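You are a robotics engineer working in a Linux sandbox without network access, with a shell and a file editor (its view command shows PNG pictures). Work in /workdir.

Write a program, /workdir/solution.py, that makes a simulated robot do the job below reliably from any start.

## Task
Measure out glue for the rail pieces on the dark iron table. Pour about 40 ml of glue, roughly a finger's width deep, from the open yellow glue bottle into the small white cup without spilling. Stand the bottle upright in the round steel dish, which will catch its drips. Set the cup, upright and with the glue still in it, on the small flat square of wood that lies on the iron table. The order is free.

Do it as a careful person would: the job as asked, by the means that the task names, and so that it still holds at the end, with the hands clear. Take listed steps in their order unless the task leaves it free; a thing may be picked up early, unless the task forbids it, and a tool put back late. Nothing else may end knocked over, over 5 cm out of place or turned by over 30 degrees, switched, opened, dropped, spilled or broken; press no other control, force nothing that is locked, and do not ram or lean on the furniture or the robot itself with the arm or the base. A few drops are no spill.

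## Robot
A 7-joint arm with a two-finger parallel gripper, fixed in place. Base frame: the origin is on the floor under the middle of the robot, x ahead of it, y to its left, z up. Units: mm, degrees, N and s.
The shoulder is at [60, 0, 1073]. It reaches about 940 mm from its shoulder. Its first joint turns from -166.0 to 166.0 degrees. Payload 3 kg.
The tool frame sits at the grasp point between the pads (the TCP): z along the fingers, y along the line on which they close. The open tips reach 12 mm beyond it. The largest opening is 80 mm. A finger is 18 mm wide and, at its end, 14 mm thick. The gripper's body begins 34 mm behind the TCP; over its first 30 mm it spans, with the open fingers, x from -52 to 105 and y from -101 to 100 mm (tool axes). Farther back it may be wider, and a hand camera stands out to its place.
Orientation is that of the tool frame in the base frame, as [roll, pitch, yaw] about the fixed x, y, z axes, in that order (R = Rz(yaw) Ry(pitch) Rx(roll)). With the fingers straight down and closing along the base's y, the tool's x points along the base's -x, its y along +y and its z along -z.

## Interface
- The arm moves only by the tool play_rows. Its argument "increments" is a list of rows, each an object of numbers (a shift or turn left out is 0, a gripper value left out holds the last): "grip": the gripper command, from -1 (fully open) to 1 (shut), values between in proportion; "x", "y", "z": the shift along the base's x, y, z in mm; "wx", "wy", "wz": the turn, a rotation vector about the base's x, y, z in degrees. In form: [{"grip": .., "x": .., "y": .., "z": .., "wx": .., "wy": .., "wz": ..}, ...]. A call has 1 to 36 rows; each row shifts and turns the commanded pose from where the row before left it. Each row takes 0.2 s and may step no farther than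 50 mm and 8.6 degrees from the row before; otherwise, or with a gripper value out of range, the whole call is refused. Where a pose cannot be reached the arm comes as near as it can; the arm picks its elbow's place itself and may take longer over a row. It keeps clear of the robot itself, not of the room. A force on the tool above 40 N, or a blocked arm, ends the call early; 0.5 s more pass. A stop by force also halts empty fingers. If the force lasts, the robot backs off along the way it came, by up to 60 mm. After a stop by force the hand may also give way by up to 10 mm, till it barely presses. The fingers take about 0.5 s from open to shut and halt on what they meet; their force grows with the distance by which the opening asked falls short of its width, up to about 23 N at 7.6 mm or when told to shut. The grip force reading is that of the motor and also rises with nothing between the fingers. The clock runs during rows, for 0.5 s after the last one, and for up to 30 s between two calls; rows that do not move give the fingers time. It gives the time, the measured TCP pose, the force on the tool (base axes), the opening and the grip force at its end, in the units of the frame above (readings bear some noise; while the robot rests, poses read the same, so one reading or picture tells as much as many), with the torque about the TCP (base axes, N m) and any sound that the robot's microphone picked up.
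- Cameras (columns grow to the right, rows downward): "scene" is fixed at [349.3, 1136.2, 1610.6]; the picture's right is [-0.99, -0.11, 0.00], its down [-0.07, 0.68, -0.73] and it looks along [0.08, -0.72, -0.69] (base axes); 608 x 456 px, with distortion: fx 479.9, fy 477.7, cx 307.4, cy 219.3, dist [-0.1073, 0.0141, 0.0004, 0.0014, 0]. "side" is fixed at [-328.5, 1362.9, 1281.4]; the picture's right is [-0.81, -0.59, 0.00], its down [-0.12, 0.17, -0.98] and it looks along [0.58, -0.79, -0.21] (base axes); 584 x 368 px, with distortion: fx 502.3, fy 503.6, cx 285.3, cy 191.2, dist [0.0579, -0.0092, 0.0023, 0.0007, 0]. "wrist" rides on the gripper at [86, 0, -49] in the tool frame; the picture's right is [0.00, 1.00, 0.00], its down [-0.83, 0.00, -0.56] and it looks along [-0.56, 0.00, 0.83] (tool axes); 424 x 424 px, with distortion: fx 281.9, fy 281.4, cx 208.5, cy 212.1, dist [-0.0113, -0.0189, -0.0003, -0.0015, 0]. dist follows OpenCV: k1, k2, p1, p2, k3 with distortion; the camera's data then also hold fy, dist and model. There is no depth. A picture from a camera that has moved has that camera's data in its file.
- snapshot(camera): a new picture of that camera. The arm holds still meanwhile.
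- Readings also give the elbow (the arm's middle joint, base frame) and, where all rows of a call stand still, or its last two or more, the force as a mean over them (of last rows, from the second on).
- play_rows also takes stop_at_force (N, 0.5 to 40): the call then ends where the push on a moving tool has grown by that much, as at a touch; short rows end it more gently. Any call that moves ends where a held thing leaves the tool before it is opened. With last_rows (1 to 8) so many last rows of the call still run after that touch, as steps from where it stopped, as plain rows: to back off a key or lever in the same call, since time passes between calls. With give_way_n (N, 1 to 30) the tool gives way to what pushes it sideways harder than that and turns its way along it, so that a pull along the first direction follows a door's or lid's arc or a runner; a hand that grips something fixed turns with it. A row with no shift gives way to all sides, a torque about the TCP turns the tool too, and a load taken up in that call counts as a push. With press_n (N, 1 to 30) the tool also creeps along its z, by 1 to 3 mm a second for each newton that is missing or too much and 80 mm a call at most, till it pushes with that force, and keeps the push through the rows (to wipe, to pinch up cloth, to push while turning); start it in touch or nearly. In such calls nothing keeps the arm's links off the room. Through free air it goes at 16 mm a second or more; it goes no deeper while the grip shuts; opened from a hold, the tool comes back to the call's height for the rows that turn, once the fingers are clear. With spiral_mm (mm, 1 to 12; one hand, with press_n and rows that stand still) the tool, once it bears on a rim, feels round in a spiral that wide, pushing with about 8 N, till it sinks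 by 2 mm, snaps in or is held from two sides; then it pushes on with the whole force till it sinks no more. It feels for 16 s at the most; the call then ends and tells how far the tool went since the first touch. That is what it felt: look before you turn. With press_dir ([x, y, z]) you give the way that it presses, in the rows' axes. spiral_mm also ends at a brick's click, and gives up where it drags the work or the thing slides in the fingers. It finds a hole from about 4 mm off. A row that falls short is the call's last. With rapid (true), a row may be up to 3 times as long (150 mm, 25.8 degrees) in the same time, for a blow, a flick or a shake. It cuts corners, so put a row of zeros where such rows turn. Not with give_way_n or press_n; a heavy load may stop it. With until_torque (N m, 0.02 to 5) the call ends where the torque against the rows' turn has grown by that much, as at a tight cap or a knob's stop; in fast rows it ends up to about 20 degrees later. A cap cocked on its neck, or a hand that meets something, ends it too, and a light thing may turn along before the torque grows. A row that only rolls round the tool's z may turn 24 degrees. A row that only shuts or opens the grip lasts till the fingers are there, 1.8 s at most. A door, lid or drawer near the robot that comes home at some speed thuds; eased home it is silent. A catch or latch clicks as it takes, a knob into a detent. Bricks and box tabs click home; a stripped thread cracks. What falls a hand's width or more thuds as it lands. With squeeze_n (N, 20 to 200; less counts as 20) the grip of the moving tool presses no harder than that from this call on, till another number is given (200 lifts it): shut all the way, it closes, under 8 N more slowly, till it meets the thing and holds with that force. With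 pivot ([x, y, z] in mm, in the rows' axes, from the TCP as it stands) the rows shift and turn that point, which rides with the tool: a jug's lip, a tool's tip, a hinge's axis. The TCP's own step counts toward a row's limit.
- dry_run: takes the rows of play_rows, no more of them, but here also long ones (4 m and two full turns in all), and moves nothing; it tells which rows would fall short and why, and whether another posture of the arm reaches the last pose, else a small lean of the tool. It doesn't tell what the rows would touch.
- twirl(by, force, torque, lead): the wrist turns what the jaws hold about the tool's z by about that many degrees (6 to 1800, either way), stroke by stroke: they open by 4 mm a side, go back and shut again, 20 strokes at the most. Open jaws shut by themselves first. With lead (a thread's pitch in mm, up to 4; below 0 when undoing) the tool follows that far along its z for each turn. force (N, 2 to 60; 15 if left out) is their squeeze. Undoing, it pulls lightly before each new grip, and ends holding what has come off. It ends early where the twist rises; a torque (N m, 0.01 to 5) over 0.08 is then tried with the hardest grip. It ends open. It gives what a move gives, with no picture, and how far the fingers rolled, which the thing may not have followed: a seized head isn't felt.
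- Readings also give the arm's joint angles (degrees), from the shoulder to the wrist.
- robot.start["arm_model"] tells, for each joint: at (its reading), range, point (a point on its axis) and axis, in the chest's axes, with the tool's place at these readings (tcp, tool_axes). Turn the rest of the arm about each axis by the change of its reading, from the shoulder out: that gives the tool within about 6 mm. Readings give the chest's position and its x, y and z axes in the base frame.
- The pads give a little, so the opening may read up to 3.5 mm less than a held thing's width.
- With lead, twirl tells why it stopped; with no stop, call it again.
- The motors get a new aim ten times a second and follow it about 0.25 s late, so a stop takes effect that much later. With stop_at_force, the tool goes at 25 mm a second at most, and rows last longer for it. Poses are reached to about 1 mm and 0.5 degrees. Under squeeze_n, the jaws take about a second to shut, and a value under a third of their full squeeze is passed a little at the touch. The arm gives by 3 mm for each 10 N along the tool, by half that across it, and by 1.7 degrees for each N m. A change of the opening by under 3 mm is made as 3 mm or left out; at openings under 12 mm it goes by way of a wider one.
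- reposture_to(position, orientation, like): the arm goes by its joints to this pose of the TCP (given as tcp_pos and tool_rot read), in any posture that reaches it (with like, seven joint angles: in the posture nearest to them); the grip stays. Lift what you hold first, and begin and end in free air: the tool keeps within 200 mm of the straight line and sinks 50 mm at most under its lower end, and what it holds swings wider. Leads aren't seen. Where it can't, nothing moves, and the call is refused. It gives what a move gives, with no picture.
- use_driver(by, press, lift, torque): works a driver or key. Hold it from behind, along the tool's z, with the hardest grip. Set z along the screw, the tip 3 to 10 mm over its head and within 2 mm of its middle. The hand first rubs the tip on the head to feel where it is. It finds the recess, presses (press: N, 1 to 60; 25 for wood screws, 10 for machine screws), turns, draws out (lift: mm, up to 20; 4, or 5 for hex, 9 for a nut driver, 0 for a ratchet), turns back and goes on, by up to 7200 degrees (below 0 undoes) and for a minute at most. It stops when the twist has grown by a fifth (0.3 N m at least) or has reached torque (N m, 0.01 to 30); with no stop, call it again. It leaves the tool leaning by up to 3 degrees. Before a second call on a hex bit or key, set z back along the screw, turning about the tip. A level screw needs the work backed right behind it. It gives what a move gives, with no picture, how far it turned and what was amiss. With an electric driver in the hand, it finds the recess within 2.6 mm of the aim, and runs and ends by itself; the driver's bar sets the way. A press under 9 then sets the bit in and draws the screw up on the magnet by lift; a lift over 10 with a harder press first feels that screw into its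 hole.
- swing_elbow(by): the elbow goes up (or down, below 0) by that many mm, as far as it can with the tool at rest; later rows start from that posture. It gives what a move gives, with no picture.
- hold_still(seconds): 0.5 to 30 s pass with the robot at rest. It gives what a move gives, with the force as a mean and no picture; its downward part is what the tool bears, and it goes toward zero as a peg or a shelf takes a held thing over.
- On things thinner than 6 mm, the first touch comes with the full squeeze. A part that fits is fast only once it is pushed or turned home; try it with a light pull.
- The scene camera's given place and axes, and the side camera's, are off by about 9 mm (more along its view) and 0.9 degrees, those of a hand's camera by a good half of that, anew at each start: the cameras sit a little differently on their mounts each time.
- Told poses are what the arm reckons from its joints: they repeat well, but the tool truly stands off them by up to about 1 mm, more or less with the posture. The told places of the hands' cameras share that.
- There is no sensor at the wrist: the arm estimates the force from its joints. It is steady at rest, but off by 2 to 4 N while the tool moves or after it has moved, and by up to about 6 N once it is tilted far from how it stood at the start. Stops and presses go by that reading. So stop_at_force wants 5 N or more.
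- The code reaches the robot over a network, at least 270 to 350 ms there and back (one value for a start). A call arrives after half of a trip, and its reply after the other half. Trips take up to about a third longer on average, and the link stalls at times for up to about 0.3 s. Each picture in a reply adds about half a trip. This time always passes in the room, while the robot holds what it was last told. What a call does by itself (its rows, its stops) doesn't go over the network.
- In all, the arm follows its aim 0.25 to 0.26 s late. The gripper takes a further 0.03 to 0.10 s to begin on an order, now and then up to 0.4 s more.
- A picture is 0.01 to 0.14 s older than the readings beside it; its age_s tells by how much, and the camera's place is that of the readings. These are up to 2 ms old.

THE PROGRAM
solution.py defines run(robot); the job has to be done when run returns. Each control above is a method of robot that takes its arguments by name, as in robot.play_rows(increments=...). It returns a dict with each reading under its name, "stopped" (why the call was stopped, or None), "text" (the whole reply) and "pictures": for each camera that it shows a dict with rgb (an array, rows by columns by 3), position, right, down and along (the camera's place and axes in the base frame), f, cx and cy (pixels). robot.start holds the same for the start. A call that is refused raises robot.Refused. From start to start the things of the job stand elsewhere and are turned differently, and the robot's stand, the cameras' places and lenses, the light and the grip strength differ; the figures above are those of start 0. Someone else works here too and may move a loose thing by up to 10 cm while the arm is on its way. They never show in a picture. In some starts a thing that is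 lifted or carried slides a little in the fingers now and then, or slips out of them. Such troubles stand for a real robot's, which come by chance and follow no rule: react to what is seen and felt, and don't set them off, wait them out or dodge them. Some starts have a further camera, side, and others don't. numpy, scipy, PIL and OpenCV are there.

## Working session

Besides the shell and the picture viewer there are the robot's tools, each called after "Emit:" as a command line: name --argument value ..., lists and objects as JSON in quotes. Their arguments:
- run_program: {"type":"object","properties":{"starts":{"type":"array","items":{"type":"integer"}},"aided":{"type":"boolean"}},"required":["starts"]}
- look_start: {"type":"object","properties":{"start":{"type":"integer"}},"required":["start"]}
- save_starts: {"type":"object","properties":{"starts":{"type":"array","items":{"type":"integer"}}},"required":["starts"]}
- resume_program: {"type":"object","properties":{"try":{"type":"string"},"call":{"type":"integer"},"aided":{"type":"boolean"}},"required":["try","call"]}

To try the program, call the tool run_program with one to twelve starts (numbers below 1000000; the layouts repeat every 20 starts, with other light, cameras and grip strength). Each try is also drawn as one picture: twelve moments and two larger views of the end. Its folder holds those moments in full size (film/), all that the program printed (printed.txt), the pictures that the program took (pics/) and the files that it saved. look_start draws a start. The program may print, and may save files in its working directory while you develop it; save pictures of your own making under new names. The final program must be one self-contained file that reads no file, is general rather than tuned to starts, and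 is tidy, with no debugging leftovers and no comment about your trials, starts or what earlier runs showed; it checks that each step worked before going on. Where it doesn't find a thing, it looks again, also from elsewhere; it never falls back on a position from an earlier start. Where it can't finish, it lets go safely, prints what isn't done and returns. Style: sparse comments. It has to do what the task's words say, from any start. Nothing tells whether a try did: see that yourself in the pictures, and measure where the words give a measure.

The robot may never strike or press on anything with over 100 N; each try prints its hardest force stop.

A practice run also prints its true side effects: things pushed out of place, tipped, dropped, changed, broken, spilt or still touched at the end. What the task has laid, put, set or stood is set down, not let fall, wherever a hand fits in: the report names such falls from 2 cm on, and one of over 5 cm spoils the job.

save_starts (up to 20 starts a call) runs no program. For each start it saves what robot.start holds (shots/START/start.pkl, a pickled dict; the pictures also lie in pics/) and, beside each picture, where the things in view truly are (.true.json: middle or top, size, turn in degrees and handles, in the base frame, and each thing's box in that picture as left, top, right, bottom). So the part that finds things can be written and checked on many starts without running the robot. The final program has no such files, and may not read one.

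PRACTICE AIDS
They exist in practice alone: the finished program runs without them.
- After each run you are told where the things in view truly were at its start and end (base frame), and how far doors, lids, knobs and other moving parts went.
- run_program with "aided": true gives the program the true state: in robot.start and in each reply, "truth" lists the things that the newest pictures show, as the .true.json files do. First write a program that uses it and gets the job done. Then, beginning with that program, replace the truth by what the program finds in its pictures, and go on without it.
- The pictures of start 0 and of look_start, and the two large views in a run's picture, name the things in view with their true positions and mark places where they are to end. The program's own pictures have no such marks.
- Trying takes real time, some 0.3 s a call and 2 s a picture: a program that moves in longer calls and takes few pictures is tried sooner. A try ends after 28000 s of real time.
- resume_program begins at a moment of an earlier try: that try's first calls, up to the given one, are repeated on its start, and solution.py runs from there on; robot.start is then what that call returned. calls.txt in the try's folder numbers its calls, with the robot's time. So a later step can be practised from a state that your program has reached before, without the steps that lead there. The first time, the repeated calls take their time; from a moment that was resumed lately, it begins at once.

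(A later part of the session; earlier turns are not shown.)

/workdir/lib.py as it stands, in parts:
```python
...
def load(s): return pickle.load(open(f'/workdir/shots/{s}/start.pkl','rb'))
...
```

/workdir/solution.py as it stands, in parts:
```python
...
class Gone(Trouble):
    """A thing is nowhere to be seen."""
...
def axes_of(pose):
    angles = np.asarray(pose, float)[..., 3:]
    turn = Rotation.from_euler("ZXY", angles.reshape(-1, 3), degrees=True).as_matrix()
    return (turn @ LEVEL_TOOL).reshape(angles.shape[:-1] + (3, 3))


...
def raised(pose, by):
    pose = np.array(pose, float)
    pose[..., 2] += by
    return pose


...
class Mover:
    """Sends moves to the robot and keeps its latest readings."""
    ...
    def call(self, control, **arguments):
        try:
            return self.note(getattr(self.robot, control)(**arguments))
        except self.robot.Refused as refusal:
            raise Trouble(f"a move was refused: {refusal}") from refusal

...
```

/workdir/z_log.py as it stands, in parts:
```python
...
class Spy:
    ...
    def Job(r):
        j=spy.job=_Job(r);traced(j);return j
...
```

Emit:
run_program --starts '[804,809,811,812,813,800,805,814,816,817]'

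```text
start 804: the program ran to its end; ended at 176 s after 134 calls; force stops 0; side effects: none; picture: runs/034_start804/film.png
truly, at the start (base frame, mm): glue bottle middle [788.0, -363.0, 944.0], turned -114.0 degrees; glue cup middle [662.0, -197.0, 886.0], turned -62.0 degrees; steel parts dish middle [721.0, 104.0, 881.0], turned -52.0 degrees; rail offcut middle [542.0, 14.0, 870.0], turned 6.0 degrees
truly, at the end (base frame, mm): glue bottle middle [720.0, 99.0, 958.0], turned -121.0 degrees; glue cup middle [542.0, 16.0, 906.0], turned -62.0 degrees; steel parts dish middle [721.0, 104.0, 881.0], turned -52.0 degrees; rail offcut middle [542.0, 14.0, 870.0], turned 6.0 degrees; fence lock lever middle [285.0, 6.0, 777.0], turned to -0.0 degrees (shut 0.0, open 75.0)
truly, parts that move: upper right bar clamp tail stop slides from -337 (shut) to 180 (open) mm: 0 at the start, 0 to 0 on the way, 0 at the end; fence slides from -920 (shut) to 570 (open) mm: 0 at the start, 0 to 0 on the way, -0 at the end; upper right bar clamp pull pin slides from 0 (shut) to 7 (open) mm: -0 at the start, -0 to -0 on the way, -0 at the end; middle bar clamp pull pin slides from 0 (shut) to 7 (open) mm: -0 at the start, -0 to -0 on the way, -0 at the end; fence lock lever turns from 0 (shut) to 75 (open) degrees: -0 at the start, -0 to -0 on the way, -0 at the end; middle bar clamp tail stop slides from -337 (shut) to 180 (open) mm: 0 at the start, 0 to 0 on the way, 0 at the end
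Done, with about 41 ml in the cup.

start 809: the program ran to its end; ended at 202 s after 154 calls; force stops 0; side effects: none; picture: runs/034_start809/film.png
truly, at the start (base frame, mm): glue bottle middle [812.0, 348.0, 944.0], turned 29.0 degrees; glue cup middle [580.0, 418.0, 886.0], turned -49.0 degrees; steel parts dish middle [426.0, 633.0, 881.0], turned 67.0 degrees; rail offcut middle [391.0, 466.0, 870.0], turned -115.0 degrees
truly, at the end (base frame, mm): glue bottle middle [421.0, 631.0, 958.0], turned 62.0 degrees; glue cup middle [393.0, 466.0, 906.0], turned -46.0 degrees; steel parts dish middle [426.0, 633.0, 881.0], turned 67.0 degrees; rail offcut middle [391.0, 466.0, 870.0], turned -115.0 degrees; fence lock lever middle [197.0, 256.0, 777.0], turned to -0.0 degrees (shut 0.0, open 75.0); wax sponge middle [600.0, 730.0, 876.0]; oil jar lid middle [685.0, 565.0, 865.0], turned 90.0 degrees
truly, parts that move: upper right bar clamp tail stop slides from -337 (shut) to 180 (open) mm: 0 at the start, 0 to 0 on the way, 0 at the end; fence slides from -920 (shut) to 570 (open) mm: -0 at the start, -0 to -0 on the way, -0 at the end; upper right bar clamp pull pin slides from 0 (shut) to 7 (open) mm: -0 at the start, -0 to -0 on the way, -0 at the end; middle bar clamp pull pin slides from 0 (shut) to 7 (open) mm: -0 at the start, -0 to -0 on the way, -0 at the end; middle bar clamp tail stop slides from -337 (shut) to 180 (open) mm: 0 at the start, 0 to 0 on the way, 0 at the end; fence lock lever turns from 0 (shut) to 75 (open) degrees: -0 at the start, -0 to -0 on the way, -0 at the end
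Done, with about 41 ml in the cup.

start 811: the program ran to its end; ended at 191 s after 152 calls; force stops 0; side effects: none; picture: runs/034_start811/film.png
truly, at the start (base frame, mm): glue bottle middle [757.0, -337.0, 944.0], turned -145.0 degrees; glue cup middle [710.0, -231.0, 886.0], turned 72.0 degrees; steel parts dish middle [686.0, 45.0, 881.0], turned 126.0 degrees; rail offcut middle [513.0, -77.0, 870.0], turned -38.0 degrees
truly, at the end (base frame, mm): glue bottle middle [687.0, 44.0, 958.0], turned -176.0 degrees; glue cup middle [514.0, -77.0, 906.0], turned -134.0 degrees; steel parts dish middle [686.0, 45.0, 881.0], turned 126.0 degrees; rail offcut middle [513.0, -77.0, 870.0], turned -38.0 degrees; fence lock lever middle [285.0, 6.0, 777.0], turned to -0.0 degrees (shut 0.0, open 75.0); fence middle [640.0, -348.0, 891.0], slid to -0.0 (shut -920.0, open 570.0); oil jar lid middle [849.0, -120.0, 865.0], turned 45.0 degrees; red nozzle cover middle [561.0, -387.0, 907.0], turned 45.0 degrees; wax sponge middle [905.0, 57.0, 876.0]
truly, parts that move: upper right bar clamp tail stop slides from -337 (shut) to 180 (open) mm: 0 at the start, 0 to 0 on the way, 0 at the end; fence slides from -920 (shut) to 570 (open) mm: 0 at the start, 0 to 0 on the way, -0 at the end; upper right bar clamp pull pin slides from 0 (shut) to 7 (open) mm: -0 at the start, -0 to -0 on the way, -0 at the end; middle bar clamp pull pin slides from 0 (shut) to 7 (open) mm: -0 at the start, -0 to -0 on the way, -0 at the end; middle bar clamp tail stop slides from -337 (shut) to 180 (open) mm: 0 at the start, 0 to 0 on the way, 0 at the end; fence lock lever turns from 0 (shut) to 75 (open) degrees: -0 at the start, -0 to -0 on the way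, -0 at the end
Done, with about 42 ml in the cup.

start 812: the program ran to its end; ended at 90 s after 33 calls; force stops 0; side effects: none; picture: runs/034_start812/film.png
truly, at the start (base frame, mm): glue bottle middle [572.0, 414.0, 944.0], turned 16.0 degrees; glue cup middle [687.0, 419.0, 886.0], turned -107.0 degrees; steel parts dish middle [434.0, 580.0, 881.0], turned 117.0 degrees; rail offcut middle [447.0, 385.0, 870.0], turned -5.0 degrees; red nozzle cover middle [670.0, 173.0, 907.0], turned 90.0 degrees; fence middle [699.0, 256.0, 891.0], slid to 0.0 (shut -920.0, open 570.0); nozzle cap middle [670.0, 173.0, 886.0], turned 90.0 degrees
truly, at the end (base frame, mm): glue bottle middle [572.0, 414.0, 944.0], turned 16.0 degrees; glue cup middle [760.0, 412.0, 886.0], turned -105.0 degrees; steel parts dish middle [434.0, 580.0, 881.0], turned 117.0 degrees; rail offcut middle [447.0, 385.0, 870.0], turned -5.0 degrees; upper right bar clamp tail stop middle [882.0, 464.0, 986.0], slid to 0.0 (shut -337.0, open 180.0); fence middle [699.0, 256.0, 891.0], slid to 0.0 (shut -920.0, open 570.0); upper right bar clamp pull pin middle [873.0, 464.0, 934.0], slid to -0.0 (shut 0.0, open 7.0); red nozzle cover middle [670.0, 173.0, 907.0], turned 90.0 degrees; oil jar lid middle [685.0, 565.0, 865.0], turned 90.0 degrees; jar of finishing oil middle [780.0, 575.0, 903.0], turned 90.0 degrees; nozzle cap middle [670.0, 173.0, 886.0], turned 90.0 degrees; oil brush middle [745.0, 650.0, 868.0], turned 178.0 degrees
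truly, parts that move: fence slides from -920 (shut) to 570 (open) mm: 0 at the start, 0 to 0 on the way, 0 at the end; upper right bar clamp tail stop slides from -337 (shut) to 180 (open) mm: 0 at the start, 0 to 0 on the way, 0 at the end; upper right bar clamp pull pin slides from 0 (shut) to 7 (open) mm: -0 at the start, -0 to -0 on the way, -0 at the end; middle bar clamp pull pin slides from 0 (shut) to 7 (open) mm: -0 at the start, -0 to -0 on the way, -0 at the end; middle bar clamp tail stop slides from -337 (shut) to 180 (open) mm: 0 at the start, 0 to 0 on the way, 0 at the end
Trying again: there is no clear way for the cup to the wood.
Trying again: there is nowhere to put the cup.
Trying again: there is nowhere to put the cup.
Trying again: there is nowhere to put the cup.
Trying again: there is nowhere to put the cup.
Trying again: there is nowhere to put the cup.
Trying again: there is nowhere to put the cup.
Trying again: there is nowhere to put the cup.
Trying again: there is nowhere to put the cup.
Trying again: there is nowhere to put the cup.
Trying again: there is nowhere to put the cup.
Trying again: there is nowhere to put the cup.
Trying again: there is nowhere to put the cup.
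Trying again: there is nowhere to put the cup.
Trying again: there is nowhere to put the cup.
Trying again: there is nowhere to put the cup.
Trying again: there is nowhere to put the cup.
Trying again: there is nowhere to put the cup.
Giving up: too many things went wrong.
Not done: the cup is not on the wood; the cup holds 0 ml of glue; the bottle is not in the dish.

start 813: the program ran to its end; ended at 388 s after 292 calls; force stops 0; side effects: none; picture: runs/034_start813/film.png
truly, at the start (base frame, mm): glue bottle middle [769.0, 306.0, 944.0], turned -156.0 degrees; glue cup middle [590.0, 429.0, 886.0], turned 94.0 degrees; steel parts dish middle [470.0, 604.0, 881.0], turned -146.0 degrees; rail offcut middle [446.0, 338.0, 870.0], turned 52.0 degrees
truly, at the end (base frame, mm): glue bottle middle [475.0, 599.0, 958.0], turned -136.0 degrees; glue cup middle [449.0, 343.0, 906.0], turned 98.0 degrees; steel parts dish middle [470.0, 604.0, 881.0], turned -146.0 degrees; rail offcut middle [446.0, 338.0, 870.0], turned 52.0 degrees; fence middle [749.0, 206.0, 891.0], slid to 0.0 (shut -920.0, open 570.0); red nozzle cover middle [720.0, 123.0, 907.0], turned 90.0 degrees; nozzle cap middle [720.0, 123.0, 886.0], turned 90.0 degrees; oil jar lid middle [735.0, 515.0, 865.0], turned 90.0 degrees; jar of finishing oil middle [830.0, 525.0, 903.0], turned 90.0 degrees; upper right bar clamp pull pin middle [923.0, 414.0, 934.0], slid to -0.0 (shut 0.0, open 7.0); wax sponge middle [650.0, 680.0, 876.0]; upper right bar clamp tail stop middle [932.0, 414.0, 986.0], slid to 0.0 (shut -337.0, open 180.0); oil brush middle [795.0, 600.0, 868.0], turned 178.0 degrees
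truly, parts that move: upper right bar clamp tail stop slides from -337 (shut) to 180 (open) mm: 0 at the start, 0 to 0 on the way, 0 at the end; fence slides from -920 (shut) to 570 (open) mm: 0 at the start, 0 to 0 on the way, 0 at the end; upper right bar clamp pull pin slides from 0 (shut) to 7 (open) mm: -0 at the start, -0 to -0 on the way, -0 at the end; middle bar clamp tail stop slides from -337 (shut) to 180 (open) mm: 0 at the start, 0 to 0 on the way, 0 at the end; fence lock lever turns from 0 (shut) to 75 (open) degrees: -0 at the start, -0 to -0 on the way, -0 at the end
Trying again: a move was stopped: stopped in row 10: the held thing left the tool; the commanded pose is now the measured one.
Trying again: cannot see into the cup.
Done, with about 43 ml in the cup.

start 800: the program ran to its end; ended at 188 s after 137 calls; force stops 0; side effects: none; picture: runs/034_start800/film.png
truly, at the start (base frame, mm): glue bottle middle [777.0, 374.0, 944.0], turned 29.0 degrees; glue cup middle [664.0, 372.0, 886.0], turned -178.0 degrees; steel parts dish middle [418.0, 681.0, 881.0], turned -164.0 degrees; rail offcut middle [506.0, 374.0, 870.0], turned 4.0 degrees; red nozzle cover middle [670.0, 173.0, 907.0], turned 90.0 degrees
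truly, at the end (base frame, mm): glue bottle middle [423.0, 678.0, 958.0], turned 76.0 degrees; glue cup middle [506.0, 378.0, 906.0], turned -173.0 degrees; steel parts dish middle [418.0, 681.0, 881.0], turned -164.0 degrees; rail offcut middle [506.0, 374.0, 870.0], turned 4.0 degrees; fence middle [699.0, 256.0, 891.0], slid to 0.0 (shut -920.0, open 570.0); red nozzle cover middle [670.0, 173.0, 907.0], turned 90.0 degrees; oil jar lid middle [685.0, 565.0, 865.0], turned 90.0 degrees; upper right bar clamp pull pin middle [873.0, 464.0, 934.0], slid to -0.0 (shut 0.0, open 7.0); upper right bar clamp tail stop middle [882.0, 464.0, 986.0], slid to 0.0 (shut -337.0, open 180.0); jar of finishing oil middle [780.0, 575.0, 903.0], turned 90.0 degrees; fence lock lever middle [197.0, 256.0, 777.0], turned to -0.0 degrees (shut 0.0, open 75.0); oil brush middle [745.0, 650.0, 868.0], turned 178.0 degrees; middle bar clamp tail stop middle [882.0, 52.0, 912.0], slid to 0.0 (shut -337.0, open 180.0)
truly, parts that move: upper right bar clamp tail stop slides from -337 (shut) to 180 (open) mm: 0 at the start, 0 to 0 on the way, 0 at the end; fence slides from -920 (shut) to 570 (open) mm: 0 at the start, 0 to 0 on the way, 0 at the end; upper right bar clamp pull pin slides from 0 (shut) to 7 (open) mm: -0 at the start, -0 to -0 on the way, -0 at the end; middle bar clamp tail stop slides from -337 (shut) to 180 (open) mm: 0 at the start, 0 to 0 on the way, 0 at the end; fence lock lever turns from 0 (shut) to 75 (open) degrees: -0 at the start, -0 to -0 on the way, -0 at the end
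Done, with about 38 ml in the cup.

start 805: the program ran to its end; ended at 188 s after 150 calls; force stops 0; side effects: none; picture: runs/034_start805/film.png
truly, at the start (base frame, mm): glue bottle middle [709.0, 465.0, 944.0], turned -18.0 degrees; glue cup middle [572.0, 446.0, 886.0], turned 121.0 degrees; steel parts dish middle [231.0, 383.0, 881.0], turned -15.0 degrees; rail offcut middle [453.0, 231.0, 870.0], turned 95.0 degrees; red nozzle cover middle [741.0, 207.0, 907.0], turned 135.0 degrees; fence middle [702.0, 286.0, 891.0], slid to 0.0 (shut -920.0, open 570.0); nozzle cap middle [741.0, 207.0, 886.0], turned 135.0 degrees
truly, at the end (base frame, mm): glue bottle middle [228.0, 385.0, 958.0], turned 63.0 degrees; glue cup middle [454.0, 230.0, 906.0], turned 70.0 degrees; steel parts dish middle [231.0, 383.0, 881.0], turned -15.0 degrees; rail offcut middle [453.0, 231.0, 870.0], turned 95.0 degrees; fence middle [702.0, 286.0, 891.0], slid to 0.0 (shut -920.0, open 570.0); red nozzle cover middle [741.0, 207.0, 907.0], turned 135.0 degrees; oil jar lid middle [474.0, 495.0, 865.0], turned 135.0 degrees; jar of finishing oil middle [534.0, 569.0, 903.0], turned 135.0 degrees; fence lock lever middle [347.0, -69.0, 777.0], turned to -0.0 degrees (shut 0.0, open 75.0); upper right bar clamp pull pin middle [678.0, 556.0, 934.0], slid to -0.0 (shut 0.0, open 7.0); upper right bar clamp tail stop middle [685.0, 563.0, 986.0], slid to 0.0 (shut -337.0, open 180.0); oil brush middle [456.0, 598.0, 868.0], turned -137.0 degrees; middle bar clamp pull pin middle [969.0, 265.0, 964.0], slid to -0.0 (shut 0.0, open 7.0); wax sponge middle [297.0, 552.0, 876.0]
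truly, parts that move: fence slides from -920 (shut) to 570 (open) mm: 0 at the start, 0 to 0 on the way, 0 at the end; upper right bar clamp tail stop slides from -337 (shut) to 180 (open) mm: 0 at the start, 0 to 0 on the way, 0 at the end; upper right bar clamp pull pin slides from 0 (shut) to 7 (open) mm: -0 at the start, -0 to -0 on the way, -0 at the end; middle bar clamp pull pin slides from 0 (shut) to 7 (open) mm: -0 at the start, -0 to -0 on the way, -0 at the end; right bar clamp pull pin slides from 0 (shut) to 7 (open) mm: -0 at the start, -0 to -0 on the way, -0 at the end; right bar clamp tail stop slides from -337 (shut) to 180 (open) mm: 0 at the start, 0 to 0 on the way, 0 at the end; middle bar clamp tail stop slides from -337 (shut) to 180 (open) mm: 0 at the start, 0 to 0 on the way, 0 at the end; fence lock lever turns from 0 (shut) to 75 (open) degrees: -0 at the start, -0 to -0 on the way, -0 at the end
Done, with about 44 ml in the cup.

start 814: the program ran to its end; ended at 195 s after 146 calls; force stops 0; side effects: none; picture: runs/034_start814/film.png
truly, at the start (base frame, mm): glue bottle middle [764.0, 154.0, 944.0], turned 124.0 degrees; glue cup middle [677.0, 434.0, 886.0], turned 21.0 degrees; steel parts dish middle [500.0, 570.0, 881.0], turned 90.0 degrees; rail offcut middle [501.0, 369.0, 870.0], turned 15.0 degrees
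truly, at the end (base frame, mm): glue bottle middle [497.0, 567.0, 958.0], turned -148.0 degrees; glue cup middle [502.0, 371.0, 906.0], turned 46.0 degrees; steel parts dish middle [500.0, 570.0, 881.0], turned 90.0 degrees; rail offcut middle [501.0, 369.0, 870.0], turned 15.0 degrees; fence middle [699.0, 256.0, 891.0], slid to 0.0 (shut -920.0, open 570.0); oil jar lid middle [685.0, 565.0, 865.0], turned 90.0 degrees; upper right bar clamp pull pin middle [873.0, 464.0, 934.0], slid to -0.0 (shut 0.0, open 7.0); upper right bar clamp tail stop middle [882.0, 464.0, 986.0], slid to 0.0 (shut -337.0, open 180.0); jar of finishing oil middle [780.0, 575.0, 903.0], turned 90.0 degrees; middle bar clamp pull pin middle [873.0, 52.0, 964.0], slid to -0.0 (shut 0.0, open 7.0); fence lock lever middle [197.0, 256.0, 777.0], turned to -0.0 degrees (shut 0.0, open 75.0); oil brush middle [745.0, 650.0, 868.0], turned 178.0 degrees; middle bar clamp tail stop middle [882.0, 52.0, 912.0], slid to 0.0 (shut -337.0, open 180.0)
truly, parts that move: upper right bar clamp tail stop slides from -337 (shut) to 180 (open) mm: 0 at the start, 0 to 0 on the way, 0 at the end; fence slides from -920 (shut) to 570 (open) mm: 0 at the start, 0 to 0 on the way, 0 at the end; upper right bar clamp pull pin slides from 0 (shut) to 7 (open) mm: -0 at the start, -0 to -0 on the way, -0 at the end; middle bar clamp pull pin slides from 0 (shut) to 7 (open) mm: -0 at the start, -0 to -0 on the way, -0 at the end; middle bar clamp tail stop slides from -337 (shut) to 180 (open) mm: 0 at the start, 0 to 0 on the way, 0 at the end; right bar clamp tail stop slides from -337 (shut) to 180 (open) mm: 0 at the start, 0 to 0 on the way, 0 at the end; fence lock lever turns from 0 (shut) to 75 (open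) degrees: -0 at the start, -0 to -0 on the way, -0 at the end
Done, with about 40 ml in the cup.

start 816: the program ran to its end; ended at 16 s after 8 calls; force stops 0; side effects: none; picture: runs/034_start816/film.png
truly, at the start (base frame, mm): glue bottle middle [322.0, 783.0, 944.0], turned -111.0 degrees; glue cup middle [212.0, 651.0, 886.0], turned -83.0 degrees; steel parts dish middle [-11.0, 697.0, 881.0], turned 131.0 degrees; rail offcut middle [89.0, 540.0, 870.0], turned 37.0 degrees
truly, at the end (base frame, mm): glue bottle middle [322.0, 783.0, 944.0], turned -111.0 degrees; glue cup middle [212.0, 651.0, 886.0], turned -83.0 degrees; steel parts dish middle [-11.0, 697.0, 881.0], turned 131.0 degrees; rail offcut middle [89.0, 540.0, 870.0], turned 37.0 degrees
Giving up: a move was refused: it found no way there; nothing moved.
Not done: the cup is not on the wood; the cup holds 0 ml of glue; the bottle is not in the dish.

start 817: the program ran to its end; ended at 192 s after 152 calls; force stops 0; side effects: none; picture: runs/034_start817/film.png
truly, at the start (base frame, mm): glue bottle middle [748.0, -303.0, 944.0], turned 73.0 degrees; glue cup middle [709.0, -145.0, 886.0], turned 0.0 degrees; steel parts dish middle [685.0, 119.0, 881.0], turned 100.0 degrees; rail offcut middle [564.0, -71.0, 870.0], turned 59.0 degrees; red nozzle cover middle [560.0, -387.0, 907.0], turned 45.0 degrees; nozzle cap middle [560.0, -387.0, 886.0], turned 45.0 degrees
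truly, at the end (base frame, mm): glue bottle middle [682.0, 123.0, 958.0], turned 159.0 degrees; glue cup middle [564.0, -69.0, 906.0], turned -22.0 degrees; steel parts dish middle [685.0, 119.0, 881.0], turned 100.0 degrees; rail offcut middle [564.0, -71.0, 870.0], turned 59.0 degrees; fence middle [640.0, -348.0, 891.0], slid to 0.0 (shut -920.0, open 570.0); red nozzle cover middle [560.0, -387.0, 907.0], turned 45.0 degrees; nozzle cap middle [560.0, -387.0, 886.0], turned 45.0 degrees; oil jar lid middle [849.0, -120.0, 865.0], turned 45.0 degrees; jar of finishing oil middle [923.0, -181.0, 903.0], turned 45.0 degrees; upper right bar clamp pull pin middle [910.0, -325.0, 934.0], slid to -0.0 (shut 0.0, open 7.0); upper right bar clamp tail stop middle [917.0, -331.0, 986.0], slid to 0.0 (shut -337.0, open 180.0); fence lock lever middle [285.0, 6.0, 777.0], turned to -0.0 degrees (shut 0.0, open 75.0); oil brush middle [951.0, -103.0, 868.0], turned 133.0 degrees; wax sponge middle [905.0, 56.0, 876.0]
truly, parts that move: upper right bar clamp tail stop slides from -337 (shut) to 180 (open) mm: 0 at the start, 0 to 0 on the way, 0 at the end; fence slides from -920 (shut) to 570 (open) mm: 0 at the start, 0 to 0 on the way, 0 at the end; upper right bar clamp pull pin slides from 0 (shut) to 7 (open) mm: -0 at the start, -0 to -0 on the way, -0 at the end; fence lock lever turns from 0 (shut) to 75 (open) degrees: -0 at the start, -0 to -0 on the way, -0 at the end; middle bar clamp tail stop slides from -337 (shut) to 180 (open) mm: 0 at the start, 0 to 0 on the way, 0 at the end
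Done, with about 39 ml in the cup.
```

```bash
cd /workdir; cat runs/034_start816/calls.txt | cut -c1-400; echo; tail -22 runs/034_start812/calls.txt | cut -c1-260; ls runs/034_start812 runs/034_start812/pics | head -60
```

```text
1 2.8 s play_rows
2 3.1 s snapshot
3 4.9 s play_rows
4 5.2 s snapshot
5 13.2 s play_rows
6 15.0 s play_rows

12 29.5 s play_rows
13 33.6 s reposture_to
14 36.1 s play_rows
15 36.5 s snapshot
16 37.0 s snapshot
17 38.8 s play_rows
18 39.3 s snapshot
19 40.9 s play_rows
20 41.3 s snapshot
21 42.9 s play_rows
22 43.2 s snapshot
23 44.8 s play_rows
24 45.2 s snapshot
25 46.8 s play_rows
26 47.1 s snapshot
27 48.7 s play_rows
28 49.0 s snapshot
29 50.6 s play_rows
30 83.4 s play_rows
31 84.7 s play_rows
32 87.1 s play_rows
33 89.8 s play_rows
runs/034_start812:
calls.txt
film
film.png
pics
printed.txt
solution.py

runs/034_start812/pics:
000_scene.json
000_scene.png
000_side.json
000_side.png
000_wrist.json
000_wrist.png
002_wrist.json
002_wrist.png
005_wrist.json
005_wrist.png
008_wrist.json
008_wrist.png
010_wrist.json
010_wrist.png
013_wrist.json
013_wrist.png
014_scene.json
014_scene.png
019_wrist.json
019_wrist.png
020_scene.json
020_scene.png
022_wrist.json
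022_wrist.png
024_wrist.json
024_wrist.png
027_wrist.json
027_wrist.png
029_wrist.json
029_wrist.png
031_wrist.json
031_wrist.png
034_wrist.json
034_wrist.png
```

View /workdir/runs/034_start812/film.png

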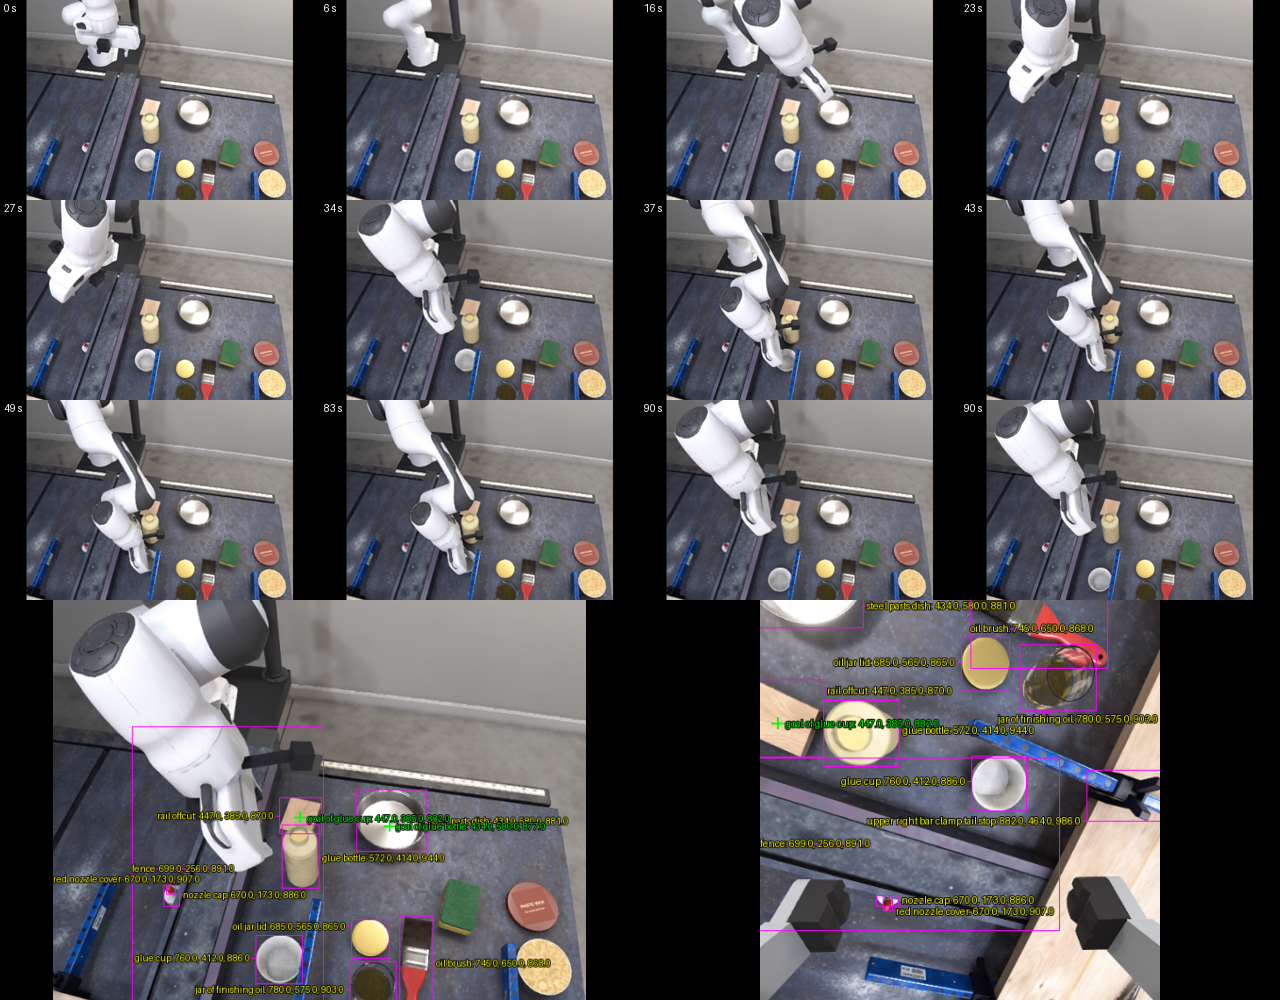

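```bash
cd /workdir; cat z_log.py; cat src/*.py > solution.py; cat >> solution.py <<'EOF'


_rep = Mover.reposture
def rep(self, pose, like):
    np.set_printoptions(precision=0, suppress=True)
    print("from", self.pose, self.q, "to", pose, like)
    try:
        _rep(self, pose, like)
        print("ok", self.q)
    except Trouble as t:
        print(t)
        for name, p, q in (("higher", raised(pose, 80), like), ("nolike", pose, None)):
            rotation = Rotation.from_matrix(axes_of(p)).as_euler("xyz", degrees=True)
            try:
                self.call("reposture_to", position=p[:3].tolist(), orientation=rotation.tolist(), **({} if q is None else {"like": q.tolist()}))
                print(name, "ok", self.q); break
            except Trouble as t:
                print(name, t)
        raise Gone("test")
Mover.reposture = rep
_take = Job.take
def take(self, name):
    raise Gone("test over")
Job.take = take
EOF
```

```text
import pickle, contextlib, traceback
NM={'bottle':'glue bottle','cup':'glue cup','dish':'steel parts dish','wood':'rail offcut'}
class Spy:
    """logs every call"""
    def __init__(s,robot):
        s.r=robot;s.start=robot.start;s.Refused=robot.Refused;s.log=[];s.T={};s.job=None;s.last=robot.start;s.upd(robot.start)
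    def upd(s,r):
        for t in r.get('truth',[]):
            n=t['name'];held=s.job and s.job.held and NM[s.job.held]
            if n in s.T and n!=held and n!=getattr(s,'was',None) and norm(np.array(t['centre'])-s.T[n]['centre'])>3: print('   MOVED',n,s.T[n]['centre'],t['centre'],t['tilt'],s.last['time_s'])
            s.T[n]=t
        s.was=s.job and s.job.held and NM[s.job.held]
    def __getattr__(s,n):
        def f(**k):
            r=getattr(s.r,n)(**k)
            if n=='snapshot':
                s.upd(r);j=s.job;c=k['camera']
                tag='/'.join([f.name for f in traceback.extract_stack() if f.name in TAGS][-3:])
                s.log.append((tag,c,r['pictures'][c],{k:v for k,v in s.last.items() if k not in('pictures','truth','arm_model')},r.get('truth',[]),
                    dict(at=dict(j.eyes.at),held=j.held,hold=j.hold and {k:v for k,v in vars(j.hold).items() if k!='thing'},mount=j.eyes.mount,room=j.eyes.room and (j.eyes.room.origin,j.eyes.room.yaw),T=dict(s.T),tilt=j.tilt,sm=j.eyes.scene_mount)))
            else:
                s.last=r
                if r['stopped']: print('   stop',r['time_s'],r['stopped'][:60],r['tcp_pos'],r['width'],r['contact_force'])
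            return r
        return f
TAGS='close_in set_down survey locate take put pour trickle inspect check_result carry settled check_hold gauge recover put_aside'.split()
def traced(job):
    def tp(n):
        t=job.move.robot.T.get(NM.get(n))
        return t and np.r_[t['centre'][:2],t['foot_top_z'][0]]
    def errs(): return ' '.join(n[0]+(str((p-tp(n)).round()) if tp(n) is not None else str(p.round())) for n,p in job.eyes.at.items() if n!=job.held and n!='jar')
    for n in ('take','pour','put','hover','set_down','inspect','put_aside','set_back','trickle','leave'):
        def w(f,n=n):
            def g(*a): print(job.move.reply['time_s'],n,*[x for x in a if isinstance(x,str)],job.move.pose.round(),job.move.width,job.move.reply['grasp_force']);return f(*a)
            return g
        setattr(job,n,w(getattr(job,n)))
    E=job.eyes
    def after(n,show):
        f=getattr(E,n)
        def g(*a): r=f(*a);show(r,*a);return r
        setattr(E,n,g)
    after('seek',lambda r,v:print('   seek',len(v),errs(),'jar' in E.at))
    after('review',lambda r,*a:print('   rev',{k[0]:round(float(v)) for k,v in r.items() if v>.5},errs()))
    after('gauge',lambda r,*a:print(f'   {job.move.reply['time_s']} {job.tilt:.1f} {-1 if r is None else r:.1f}'))
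    after('confirms',lambda r,*a:print(f'   {job.move.reply['time_s']} {job.move.pose[2]-860:.1f} 1.0','' if r else 'NO'))
    old={}
    def hs(r,h,*a):
        if old.get('f') is not h.foot: print('   hold',h.foot,round(h.pitch,1))
        old['f']=h.foot
    after('update_hold',hs)
_run,_Job=run,Job
def run(robot):
    global Job
    np.set_printoptions(precision=1,suppress=True,linewidth=150);spy=Spy(robot)
    def Job(r):
        j=spy.job=_Job(r);traced(j);return j
    with open('out.txt','w') as f,contextlib.redirect_stdout(f):
        try: _run(spy)
        except Exception as x: print(traceback.format_exc());print('CRASH',repr(x)[:100])
    print(*[l[:100].strip() for l in open('out.txt') if l.startswith(('Try','Giv','Done','Not','CRASH'))][-4:],sep='\n',end='');pickle.dump(spy.log[:160],open('log.pkl','wb'))
```

Emit:
run_program --starts '[816]' --aided true

```text
start 816: the program ran to its end; ended at 19 s after 12 calls; force stops 0; side effects: none; picture: runs/035_start816/film.png
truly, at the start (base frame, mm): glue bottle middle [322.0, 783.0, 944.0], turned -111.0 degrees; glue cup middle [212.0, 651.0, 886.0], turned -83.0 degrees; steel parts dish middle [-11.0, 697.0, 881.0], turned 131.0 degrees; rail offcut middle [89.0, 540.0, 870.0], turned 37.0 degrees
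truly, at the end (base frame, mm): glue bottle middle [322.0, 783.0, 944.0], turned -111.0 degrees; glue cup middle [212.0, 651.0, 886.0], turned -83.0 degrees; steel parts dish middle [-11.0, 697.0, 881.0], turned 131.0 degrees; rail offcut middle [89.0, 540.0, 870.0], turned 37.0 degrees
from [-314.  352. 1191.  151.    1.   90.] [ 17. -85.  51. 103.  74. 127. 116.] to [  94.  693. 1223.  182.    0.   68.] [67. 36. 26. 49.  7. 99. 88.]
a move was refused: it found no way there; nothing moved
higher a move was refused: it found no way there; nothing moved
nolike a move was refused: it found no way there; nothing moved
Giving up: test.
from [-327.  351. 1189.  148.    1.   90.] [  3. -99.  38. 101.  90. 144. 119.] to [-314.  353. 1270.  151.    1.   90.] [ 137.   -7.   -1.   97.    1.   90. -195.]
a move was refused: it found no way there; nothing moved
higher a move was refused: it found no way there; nothing moved
nolike ok [ 12. -76.  47.  90.  71. 132. 119.]
Not done: the cup is not on the wood; the cup holds 0 ml of glue; the bottle is not in the dish.
```

```bash
cd /workdir; cat src/*.py > solution.py; cat >> solution.py <<'EOF'


_call = Mover.call
def call(self, control, **k):
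    np.set_printoptions(precision=0, suppress=True, linewidth=200)
    r = _call(self, control, **k)
    print(control, len(k.get("increments", [])), r["time_s"], self.pose, self.q, r["stopped"])
    return r
Mover.call = call
_go = Mover.go
def go(self, corners, *a, **k):
    print("go", np.array(corners).reshape(-1, 6)[-1], self.pose, self.q)
    return _go(self, corners, *a, **k)
Mover.go = go
def take(self, name):
    raise Gone("test over")
Job.take = take
EOF
```

```text
(no output)
```

Emit:
run_program --starts '[816]' --aided true

```text
start 816: the program ran to its end; ended at 17 s after 8 calls; force stops 0; side effects: none; picture: runs/036_start816/film.png
truly, at the start (base frame, mm): glue bottle middle [322.0, 783.0, 944.0], turned -111.0 degrees; glue cup middle [212.0, 651.0, 886.0], turned -83.0 degrees; steel parts dish middle [-11.0, 697.0, 881.0], turned 131.0 degrees; rail offcut middle [89.0, 540.0, 870.0], turned 37.0 degrees
truly, at the end (base frame, mm): glue bottle middle [322.0, 783.0, 944.0], turned -111.0 degrees; glue cup middle [212.0, 651.0, 886.0], turned -83.0 degrees; steel parts dish middle [-11.0, 697.0, 881.0], turned 131.0 degrees; rail offcut middle [89.0, 540.0, 870.0], turned 37.0 degrees
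go [-153.35956577  338.18244675 1290.          286.85233044    0.
   92.        ] [-187.   365.1 1215.5  180.     0.    90.1] [ 37.2 -56.7  54.  116.   43.5 101.5  85.1]
play_rows 17 2.8 [-175.  356. 1241. -144.   -0.   91.] [ 22. -73.  48. 112.  54. 118.  37.] None
go [ 142.  392. 1290.  274.    0.   92.] [-175.  356. 1241. -144.   -0.   91.] [ 22. -73.  48. 112.  54. 118.  37.]
play_rows 9 4.9 [ -87.  372. 1241. -148.   -0.   91.] [ 17. -70.  46. 117.  49. 115.  30.] None
go [ -87.  372. 1241. -148.   -0.   91.] [ -87.  372. 1241. -148.   -0.   91.] [ 17. -70.  46. 117.  49. 115.  30.]
play_rows 11 14.6 [-315.  352. 1191.  151.    1.   90.] [ 17. -85.  51. 103.  74. 128. 116.] None
Giving up: a move was refused: it found no way there; nothing moved.
go [-315.  352. 1210.  151.    1.   90.] [-315.  352. 1191.  151.    1.   90.] [ 17. -85.  51. 103.  74. 128. 116.]
play_rows 13 16.3 [-327.  351. 1188.  148.    1.   90.] [  3. -99.  38. 101.  90. 144. 119.] None
Not done: the cup is not on the wood; the cup holds 0 ml of glue; the bottle is not in the dish.
```

View /workdir/runs/034_start816/film.png

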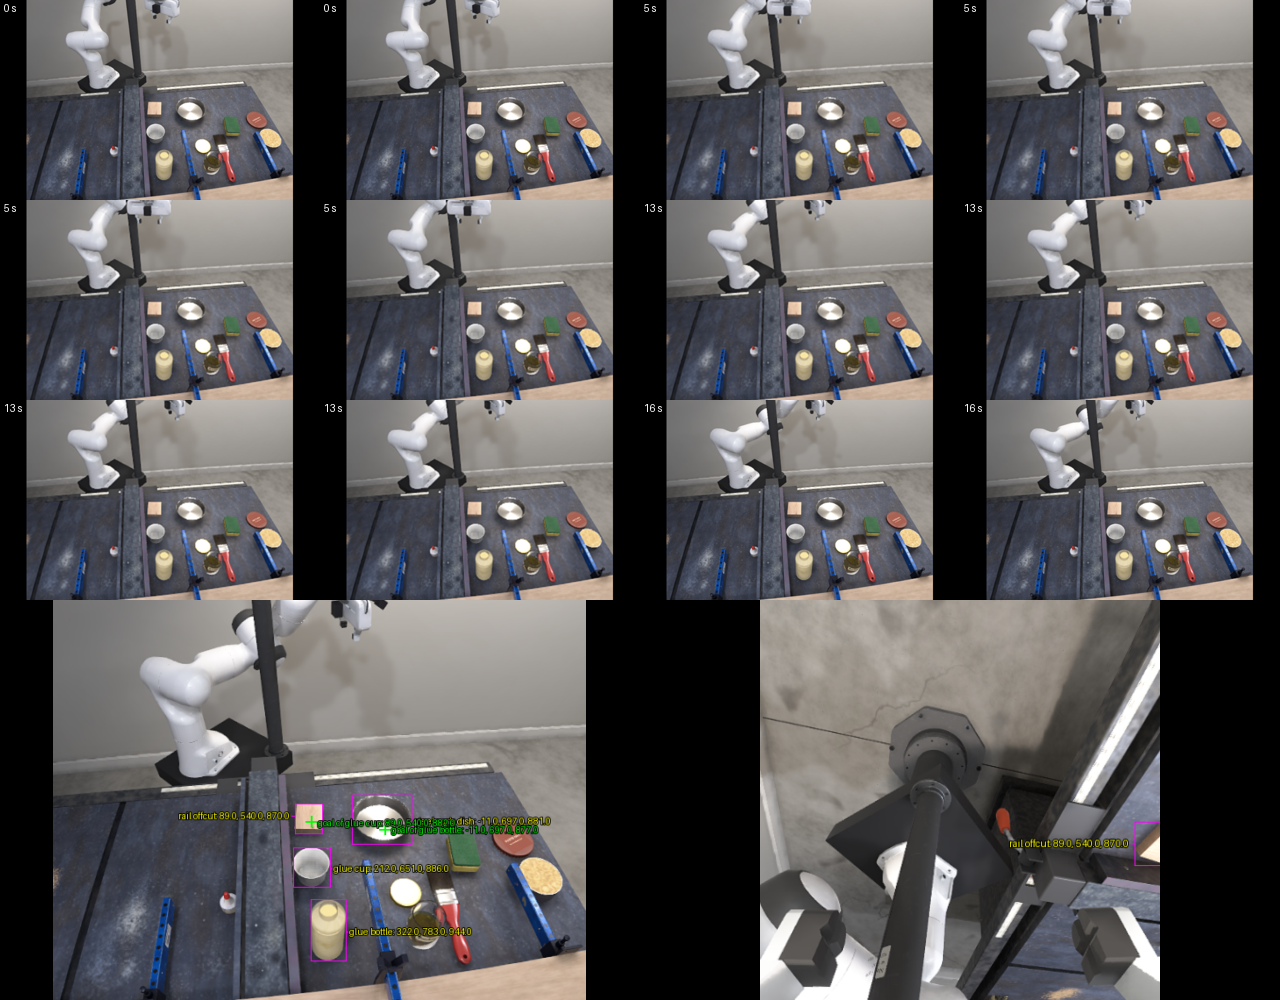

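```bash
cd /workdir; ls shots | tr '\n' ' '; python - <<'EOF'
import pickle,glob,numpy as np
np.set_printoptions(precision=0,suppress=True,linewidth=200)
for k in sorted(int(f.split('/')[1]) for f in glob.glob('shots/*/start.pkl')):
    s=pickle.load(open(f'shots/{k}/start.pkl','rb'))
    print(k,np.array(s['tcp_pos']),np.array(s['joint angles']),np.array(s['elbow']),np.array(s['chest position']),list(s['pictures']),np.array(s['pictures']['scene']['position']))
EOF
ls runs | grep -E "start(16|[0-9]16|736|756)$"; ls runs/034_start816/pics
```

```text
0 1 10 11 12 13 14 15 16 17 18 19 2 3 4 5 6 7 8 9 0 [ 122.  360. 1233.] [ 72. -35.   6. 128.   3.  87.  77.] [  18. -105. 1379.] [  -0.   -0. 1073.] ['scene', 'wrist', 'side'] [ 349. 1136. 1611.]
1 [ 237. -313. 1144.] [-57. -36.  -2. 142.  -2.  74. -59.] [  -8.   99. 1377.] [  -0.    0. 1073.] ['scene', 'wrist', 'side'] [ 930.  368. 1583.]
2 [ 234.  375. 1223.] [ 61. -26.   3. 123.   2.  83.  64.] [  24.  -55. 1393.] [   0.   -0. 1073.] ['scene', 'wrist', 'side'] [1008.  184. 1677.]
3 [ 382. -149. 1184.] [-21. -37.  -3. 137.  -2.  80. -23.] [ -59.   43. 1374.] [   0.   -0. 1073.] ['scene', 'wrist', 'side'] [ 930.  424. 1598.]
4 [ 372. -204. 1200.] [-25. -34.  -6. 132.  -4.  82. -30.] [ -42.   37. 1381.] [  -0.   -0. 1073.] ['scene', 'wrist', 'side'] [1296. -352. 1459.]
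5 [ 257.  412. 1155.] [ 70. -19.  -5. 126.  -2.  72.  66.] [  59.  -25. 1399.] [   0.    0. 1073.] ['scene', 'wrist', 'side'] [ 582.  900. 1691.]
6 [  82.  450. 1154.] [ 65. -21.  20. 127.   7.  73.  81.] [  18.  -25. 1396.] [   0.    0. 1073.] ['scene', 'wrist', 'side'] [ 966.  641. 1756.]
7 [ 228.  337. 1217.] [ 71. -33.  -5. 129.  -3.  84.  67.] [  33. -100. 1383.] [  -0.   -0. 1073.] ['scene', 'wrist', 'side'] [ 817.  -96. 1718.]
8 [ 360.  190. 1231.] [ 25. -37.   5. 130.   3.  87.  29.] [ -54.  -45. 1376.] [  -0.   -0. 1073.] ['scene', 'wrist', 'side'] [ 789.  846. 1655.]
9 [ 307.  313. 1151.] [ 54. -29.  -2. 136.  -1.  73.  53.] [  15.  -68. 1389.] [  -0.    0. 1073.] ['scene', 'wrist', 'side'] [ 945. 1010. 1490.]
10 [ 340. -214. 1242.] [-26. -37.  -8. 128.  -5.  89. -32.] [ -56.   46. 1375.] [  -0.    0. 1073.] ['scene', 'wrist', 'side'] [ 705.  573. 1549.]
11 [ 261. -316. 1193.] [-28. -37. -23. 133. -13.  82. -44.] [ -69.   31. 1372.] [  -0.    0. 1073.] ['scene', 'wrist', 'side'] [ 881.  413. 1562.]
12 [ 215.  330. 1203.] [ 85. -37. -15. 132.  -9.  83.  74.] [  71. -126. 1374.] [   0.    0. 1073.] ['scene', 'wrist', 'side'] [ 551.  -49. 1628.]
13 [ 318.  263. 1159.] [ 48. -35.  -2. 139.  -1.  76.  47.] [ -13.  -85. 1380.] [  -0.   -0. 1073.] ['scene', 'wrist', 'side'] [ 180. 1048. 1468.]
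14 [ 407.  315. 1160.] [ 41. -16.   2. 123.   0.  73.  42.] [  51.   -5. 1399.] [  -0.    0. 1073.] ['scene', 'wrist', 'side'] [1032.  575. 1670.]
15 [ 405.   32. 1227.] [  1. -38.   3. 131.   2.  87.   3.] [ -70.    2. 1373.] [  -0.    0. 1073.] ['scene', 'wrist', 'side'] [ 989. -716. 1903.]
16 [ 238.  331. 1180.] [ 17. -42.  34. 134.  22.  84.  40.] [-107.   -2. 1354.] [  -0.    0. 1073.] ['scene', 'wrist', 'side'] [-331.  985. 1528.]
17 [ 292. -289. 1212.] [-31. -35. -15. 130.  -9.  84. -42.] [ -52.   43. 1377.] [   0.    0. 1073.] ['scene', 'wrist', 'side'] [ 561.  460. 1708.]
18 [ 303. -253. 1165.] [-26. -40. -16. 140. -10.  79. -36.] [ -76.   42. 1367.] [   0.    0. 1073.] ['scene', 'wrist', 'side'] [ 290.  472. 1504.]
19 [ 378.  -48. 1219.] [ -3. -43.  -4. 135.  -2.  87.  -6.] [ -94.    3. 1361.] [  -0.    0. 1073.] ['scene', 'wrist', 'side'] [ 655. -620. 1714.]
010_start16
014_start316
021_start316
024_start516
026_start516
032_start716
033_start716
033_start736
033_start756
034_start816
035_start816
036_start816
000_scene.json
000_scene.png
000_side.json
000_side.png
000_wrist.json
000_wrist.png
002_wrist.json
002_wrist.png
004_wrist.json
004_wrist.png
```

```bash
cd /workdir; python - <<'EOF'
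import cv2,numpy as np
a=[cv2.imread(f'runs/034_start816/pics/000_{c}.png') for c in ('scene','side','wrist')]
a=[cv2.resize(x,None,fx=560/x.shape[0],fy=560/x.shape[0]) for x in a]
cv2.imwrite('v/p816.png',np.hstack(a))
EOF
cat runs/034_start816/pics/000_side.json; echo; cat runs/034_start816/pics/000_scene.json
```

```text
{"position": [-610.4, 944.3, 1371.1], "right": [-0.5252, -0.851, 0.0], "down": [-0.3452, 0.2131, -0.914], "along": [0.7778, -0.4801, -0.4057], "f": 493.3, "cx": 285.3, "cy": 191.2, "fy": 494.6, "dist": [0.0579, -0.0092, 0.0023, 0.0007, 0], "model": "radial", "age_s": 0.025}
{"position": [555.0, 953.0, 1621.7], "right": [-0.6286, 0.7778, 0.0], "down": [0.5547, 0.4483, -0.7009], "along": [-0.5451, -0.4406, -0.7132], "f": 432.0, "cx": 307.4, "cy": 219.3, "fy": 430.0, "dist": [-0.1073, 0.0141, 0.0004, 0.0014, 0], "model": "radial", "age_s": 0.038}
```

View /workdir/v/p816.png

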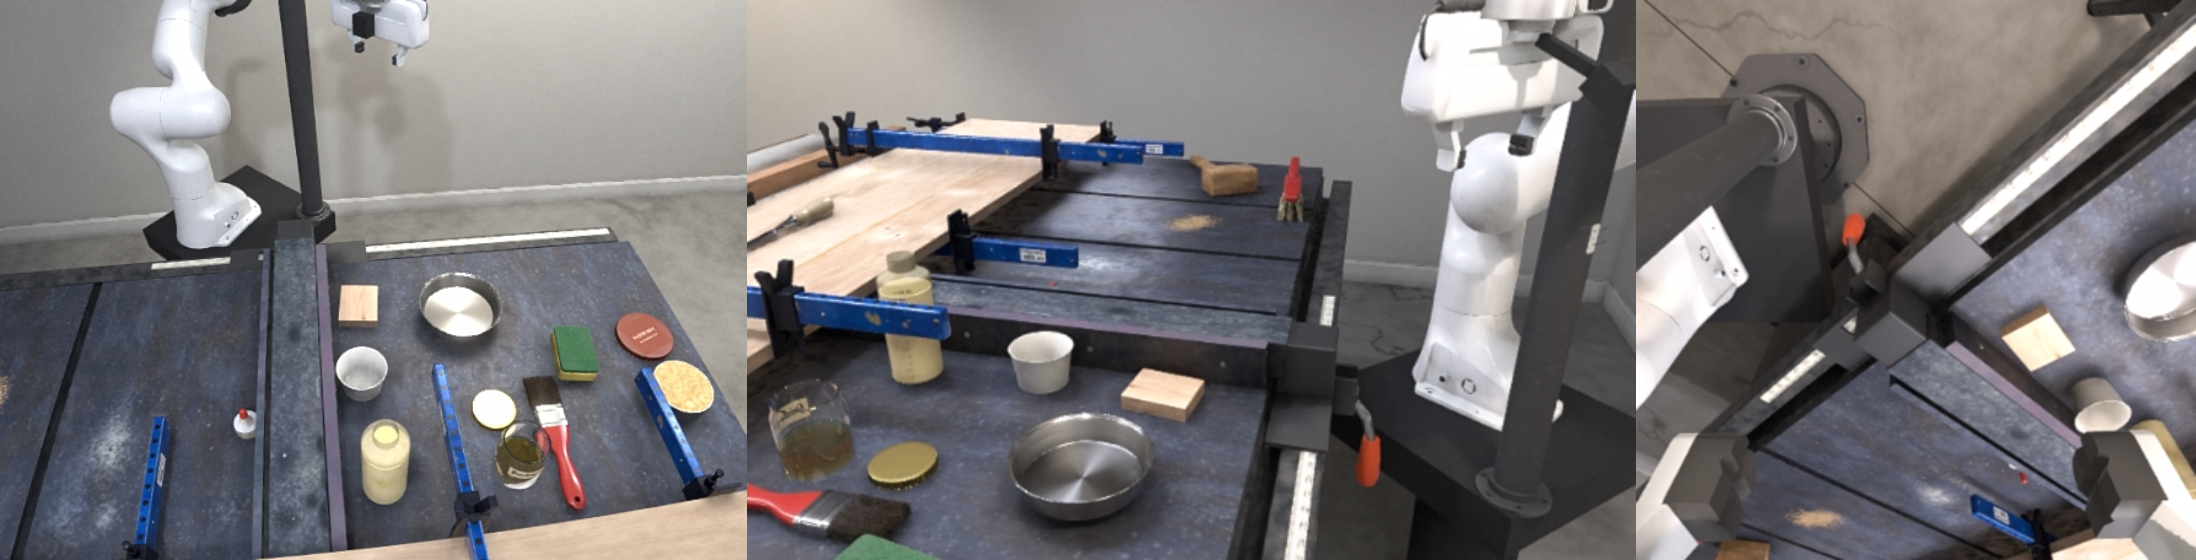

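Emit:
save_starts --starts '[900,901,902,903,904,905,906,907,908,909,910,911,912,913,914,915,916,917,918,919]'

```text
shots/900: start.pkl, pics/000_scene.true.json, pics/000_wrist.true.json, pics/000_side.true.json
shots/901: start.pkl, pics/000_scene.true.json, pics/000_wrist.true.json, pics/000_side.true.json
shots/902: start.pkl, pics/000_scene.true.json, pics/000_wrist.true.json, pics/000_side.true.json
shots/903: start.pkl, pics/000_scene.true.json, pics/000_wrist.true.json, pics/000_side.true.json
shots/904: start.pkl, pics/000_scene.true.json, pics/000_wrist.true.json, pics/000_side.true.json
shots/905: start.pkl, pics/000_scene.true.json, pics/000_wrist.true.json, pics/000_side.true.json
shots/906: start.pkl, pics/000_scene.true.json, pics/000_wrist.true.json, pics/000_side.true.json
shots/907: start.pkl, pics/000_scene.true.json, pics/000_wrist.true.json, pics/000_side.true.json
shots/908: start.pkl, pics/000_scene.true.json, pics/000_wrist.true.json, pics/000_side.true.json
shots/909: start.pkl, pics/000_scene.true.json, pics/000_wrist.true.json, pics/000_side.true.json
shots/910: start.pkl, pics/000_scene.true.json, pics/000_wrist.true.json, pics/000_side.true.json
shots/911: start.pkl, pics/000_scene.true.json, pics/000_wrist.true.json, pics/000_side.true.json
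shots/912: start.pkl, pics/000_scene.true.json, pics/000_wrist.true.json, pics/000_side.true.json
shots/913: start.pkl, pics/000_scene.true.json, pics/000_wrist.true.json, pics/000_side.true.json
shots/914: start.pkl, pics/000_scene.true.json, pics/000_wrist.true.json, pics/000_side.true.json
shots/915: start.pkl, pics/000_scene.true.json, pics/000_wrist.true.json, pics/000_side.true.json
shots/916: start.pkl, pics/000_scene.true.json, pics/000_wrist.true.json, pics/000_side.true.json
shots/917: start.pkl, pics/000_scene.true.json, pics/000_wrist.true.json, pics/000_side.true.json
shots/918: start.pkl, pics/000_scene.true.json, pics/000_wrist.true.json, pics/000_side.true.json
shots/919: start.pkl, pics/000_scene.true.json, pics/000_wrist.true.json, pics/000_side.true.json
```

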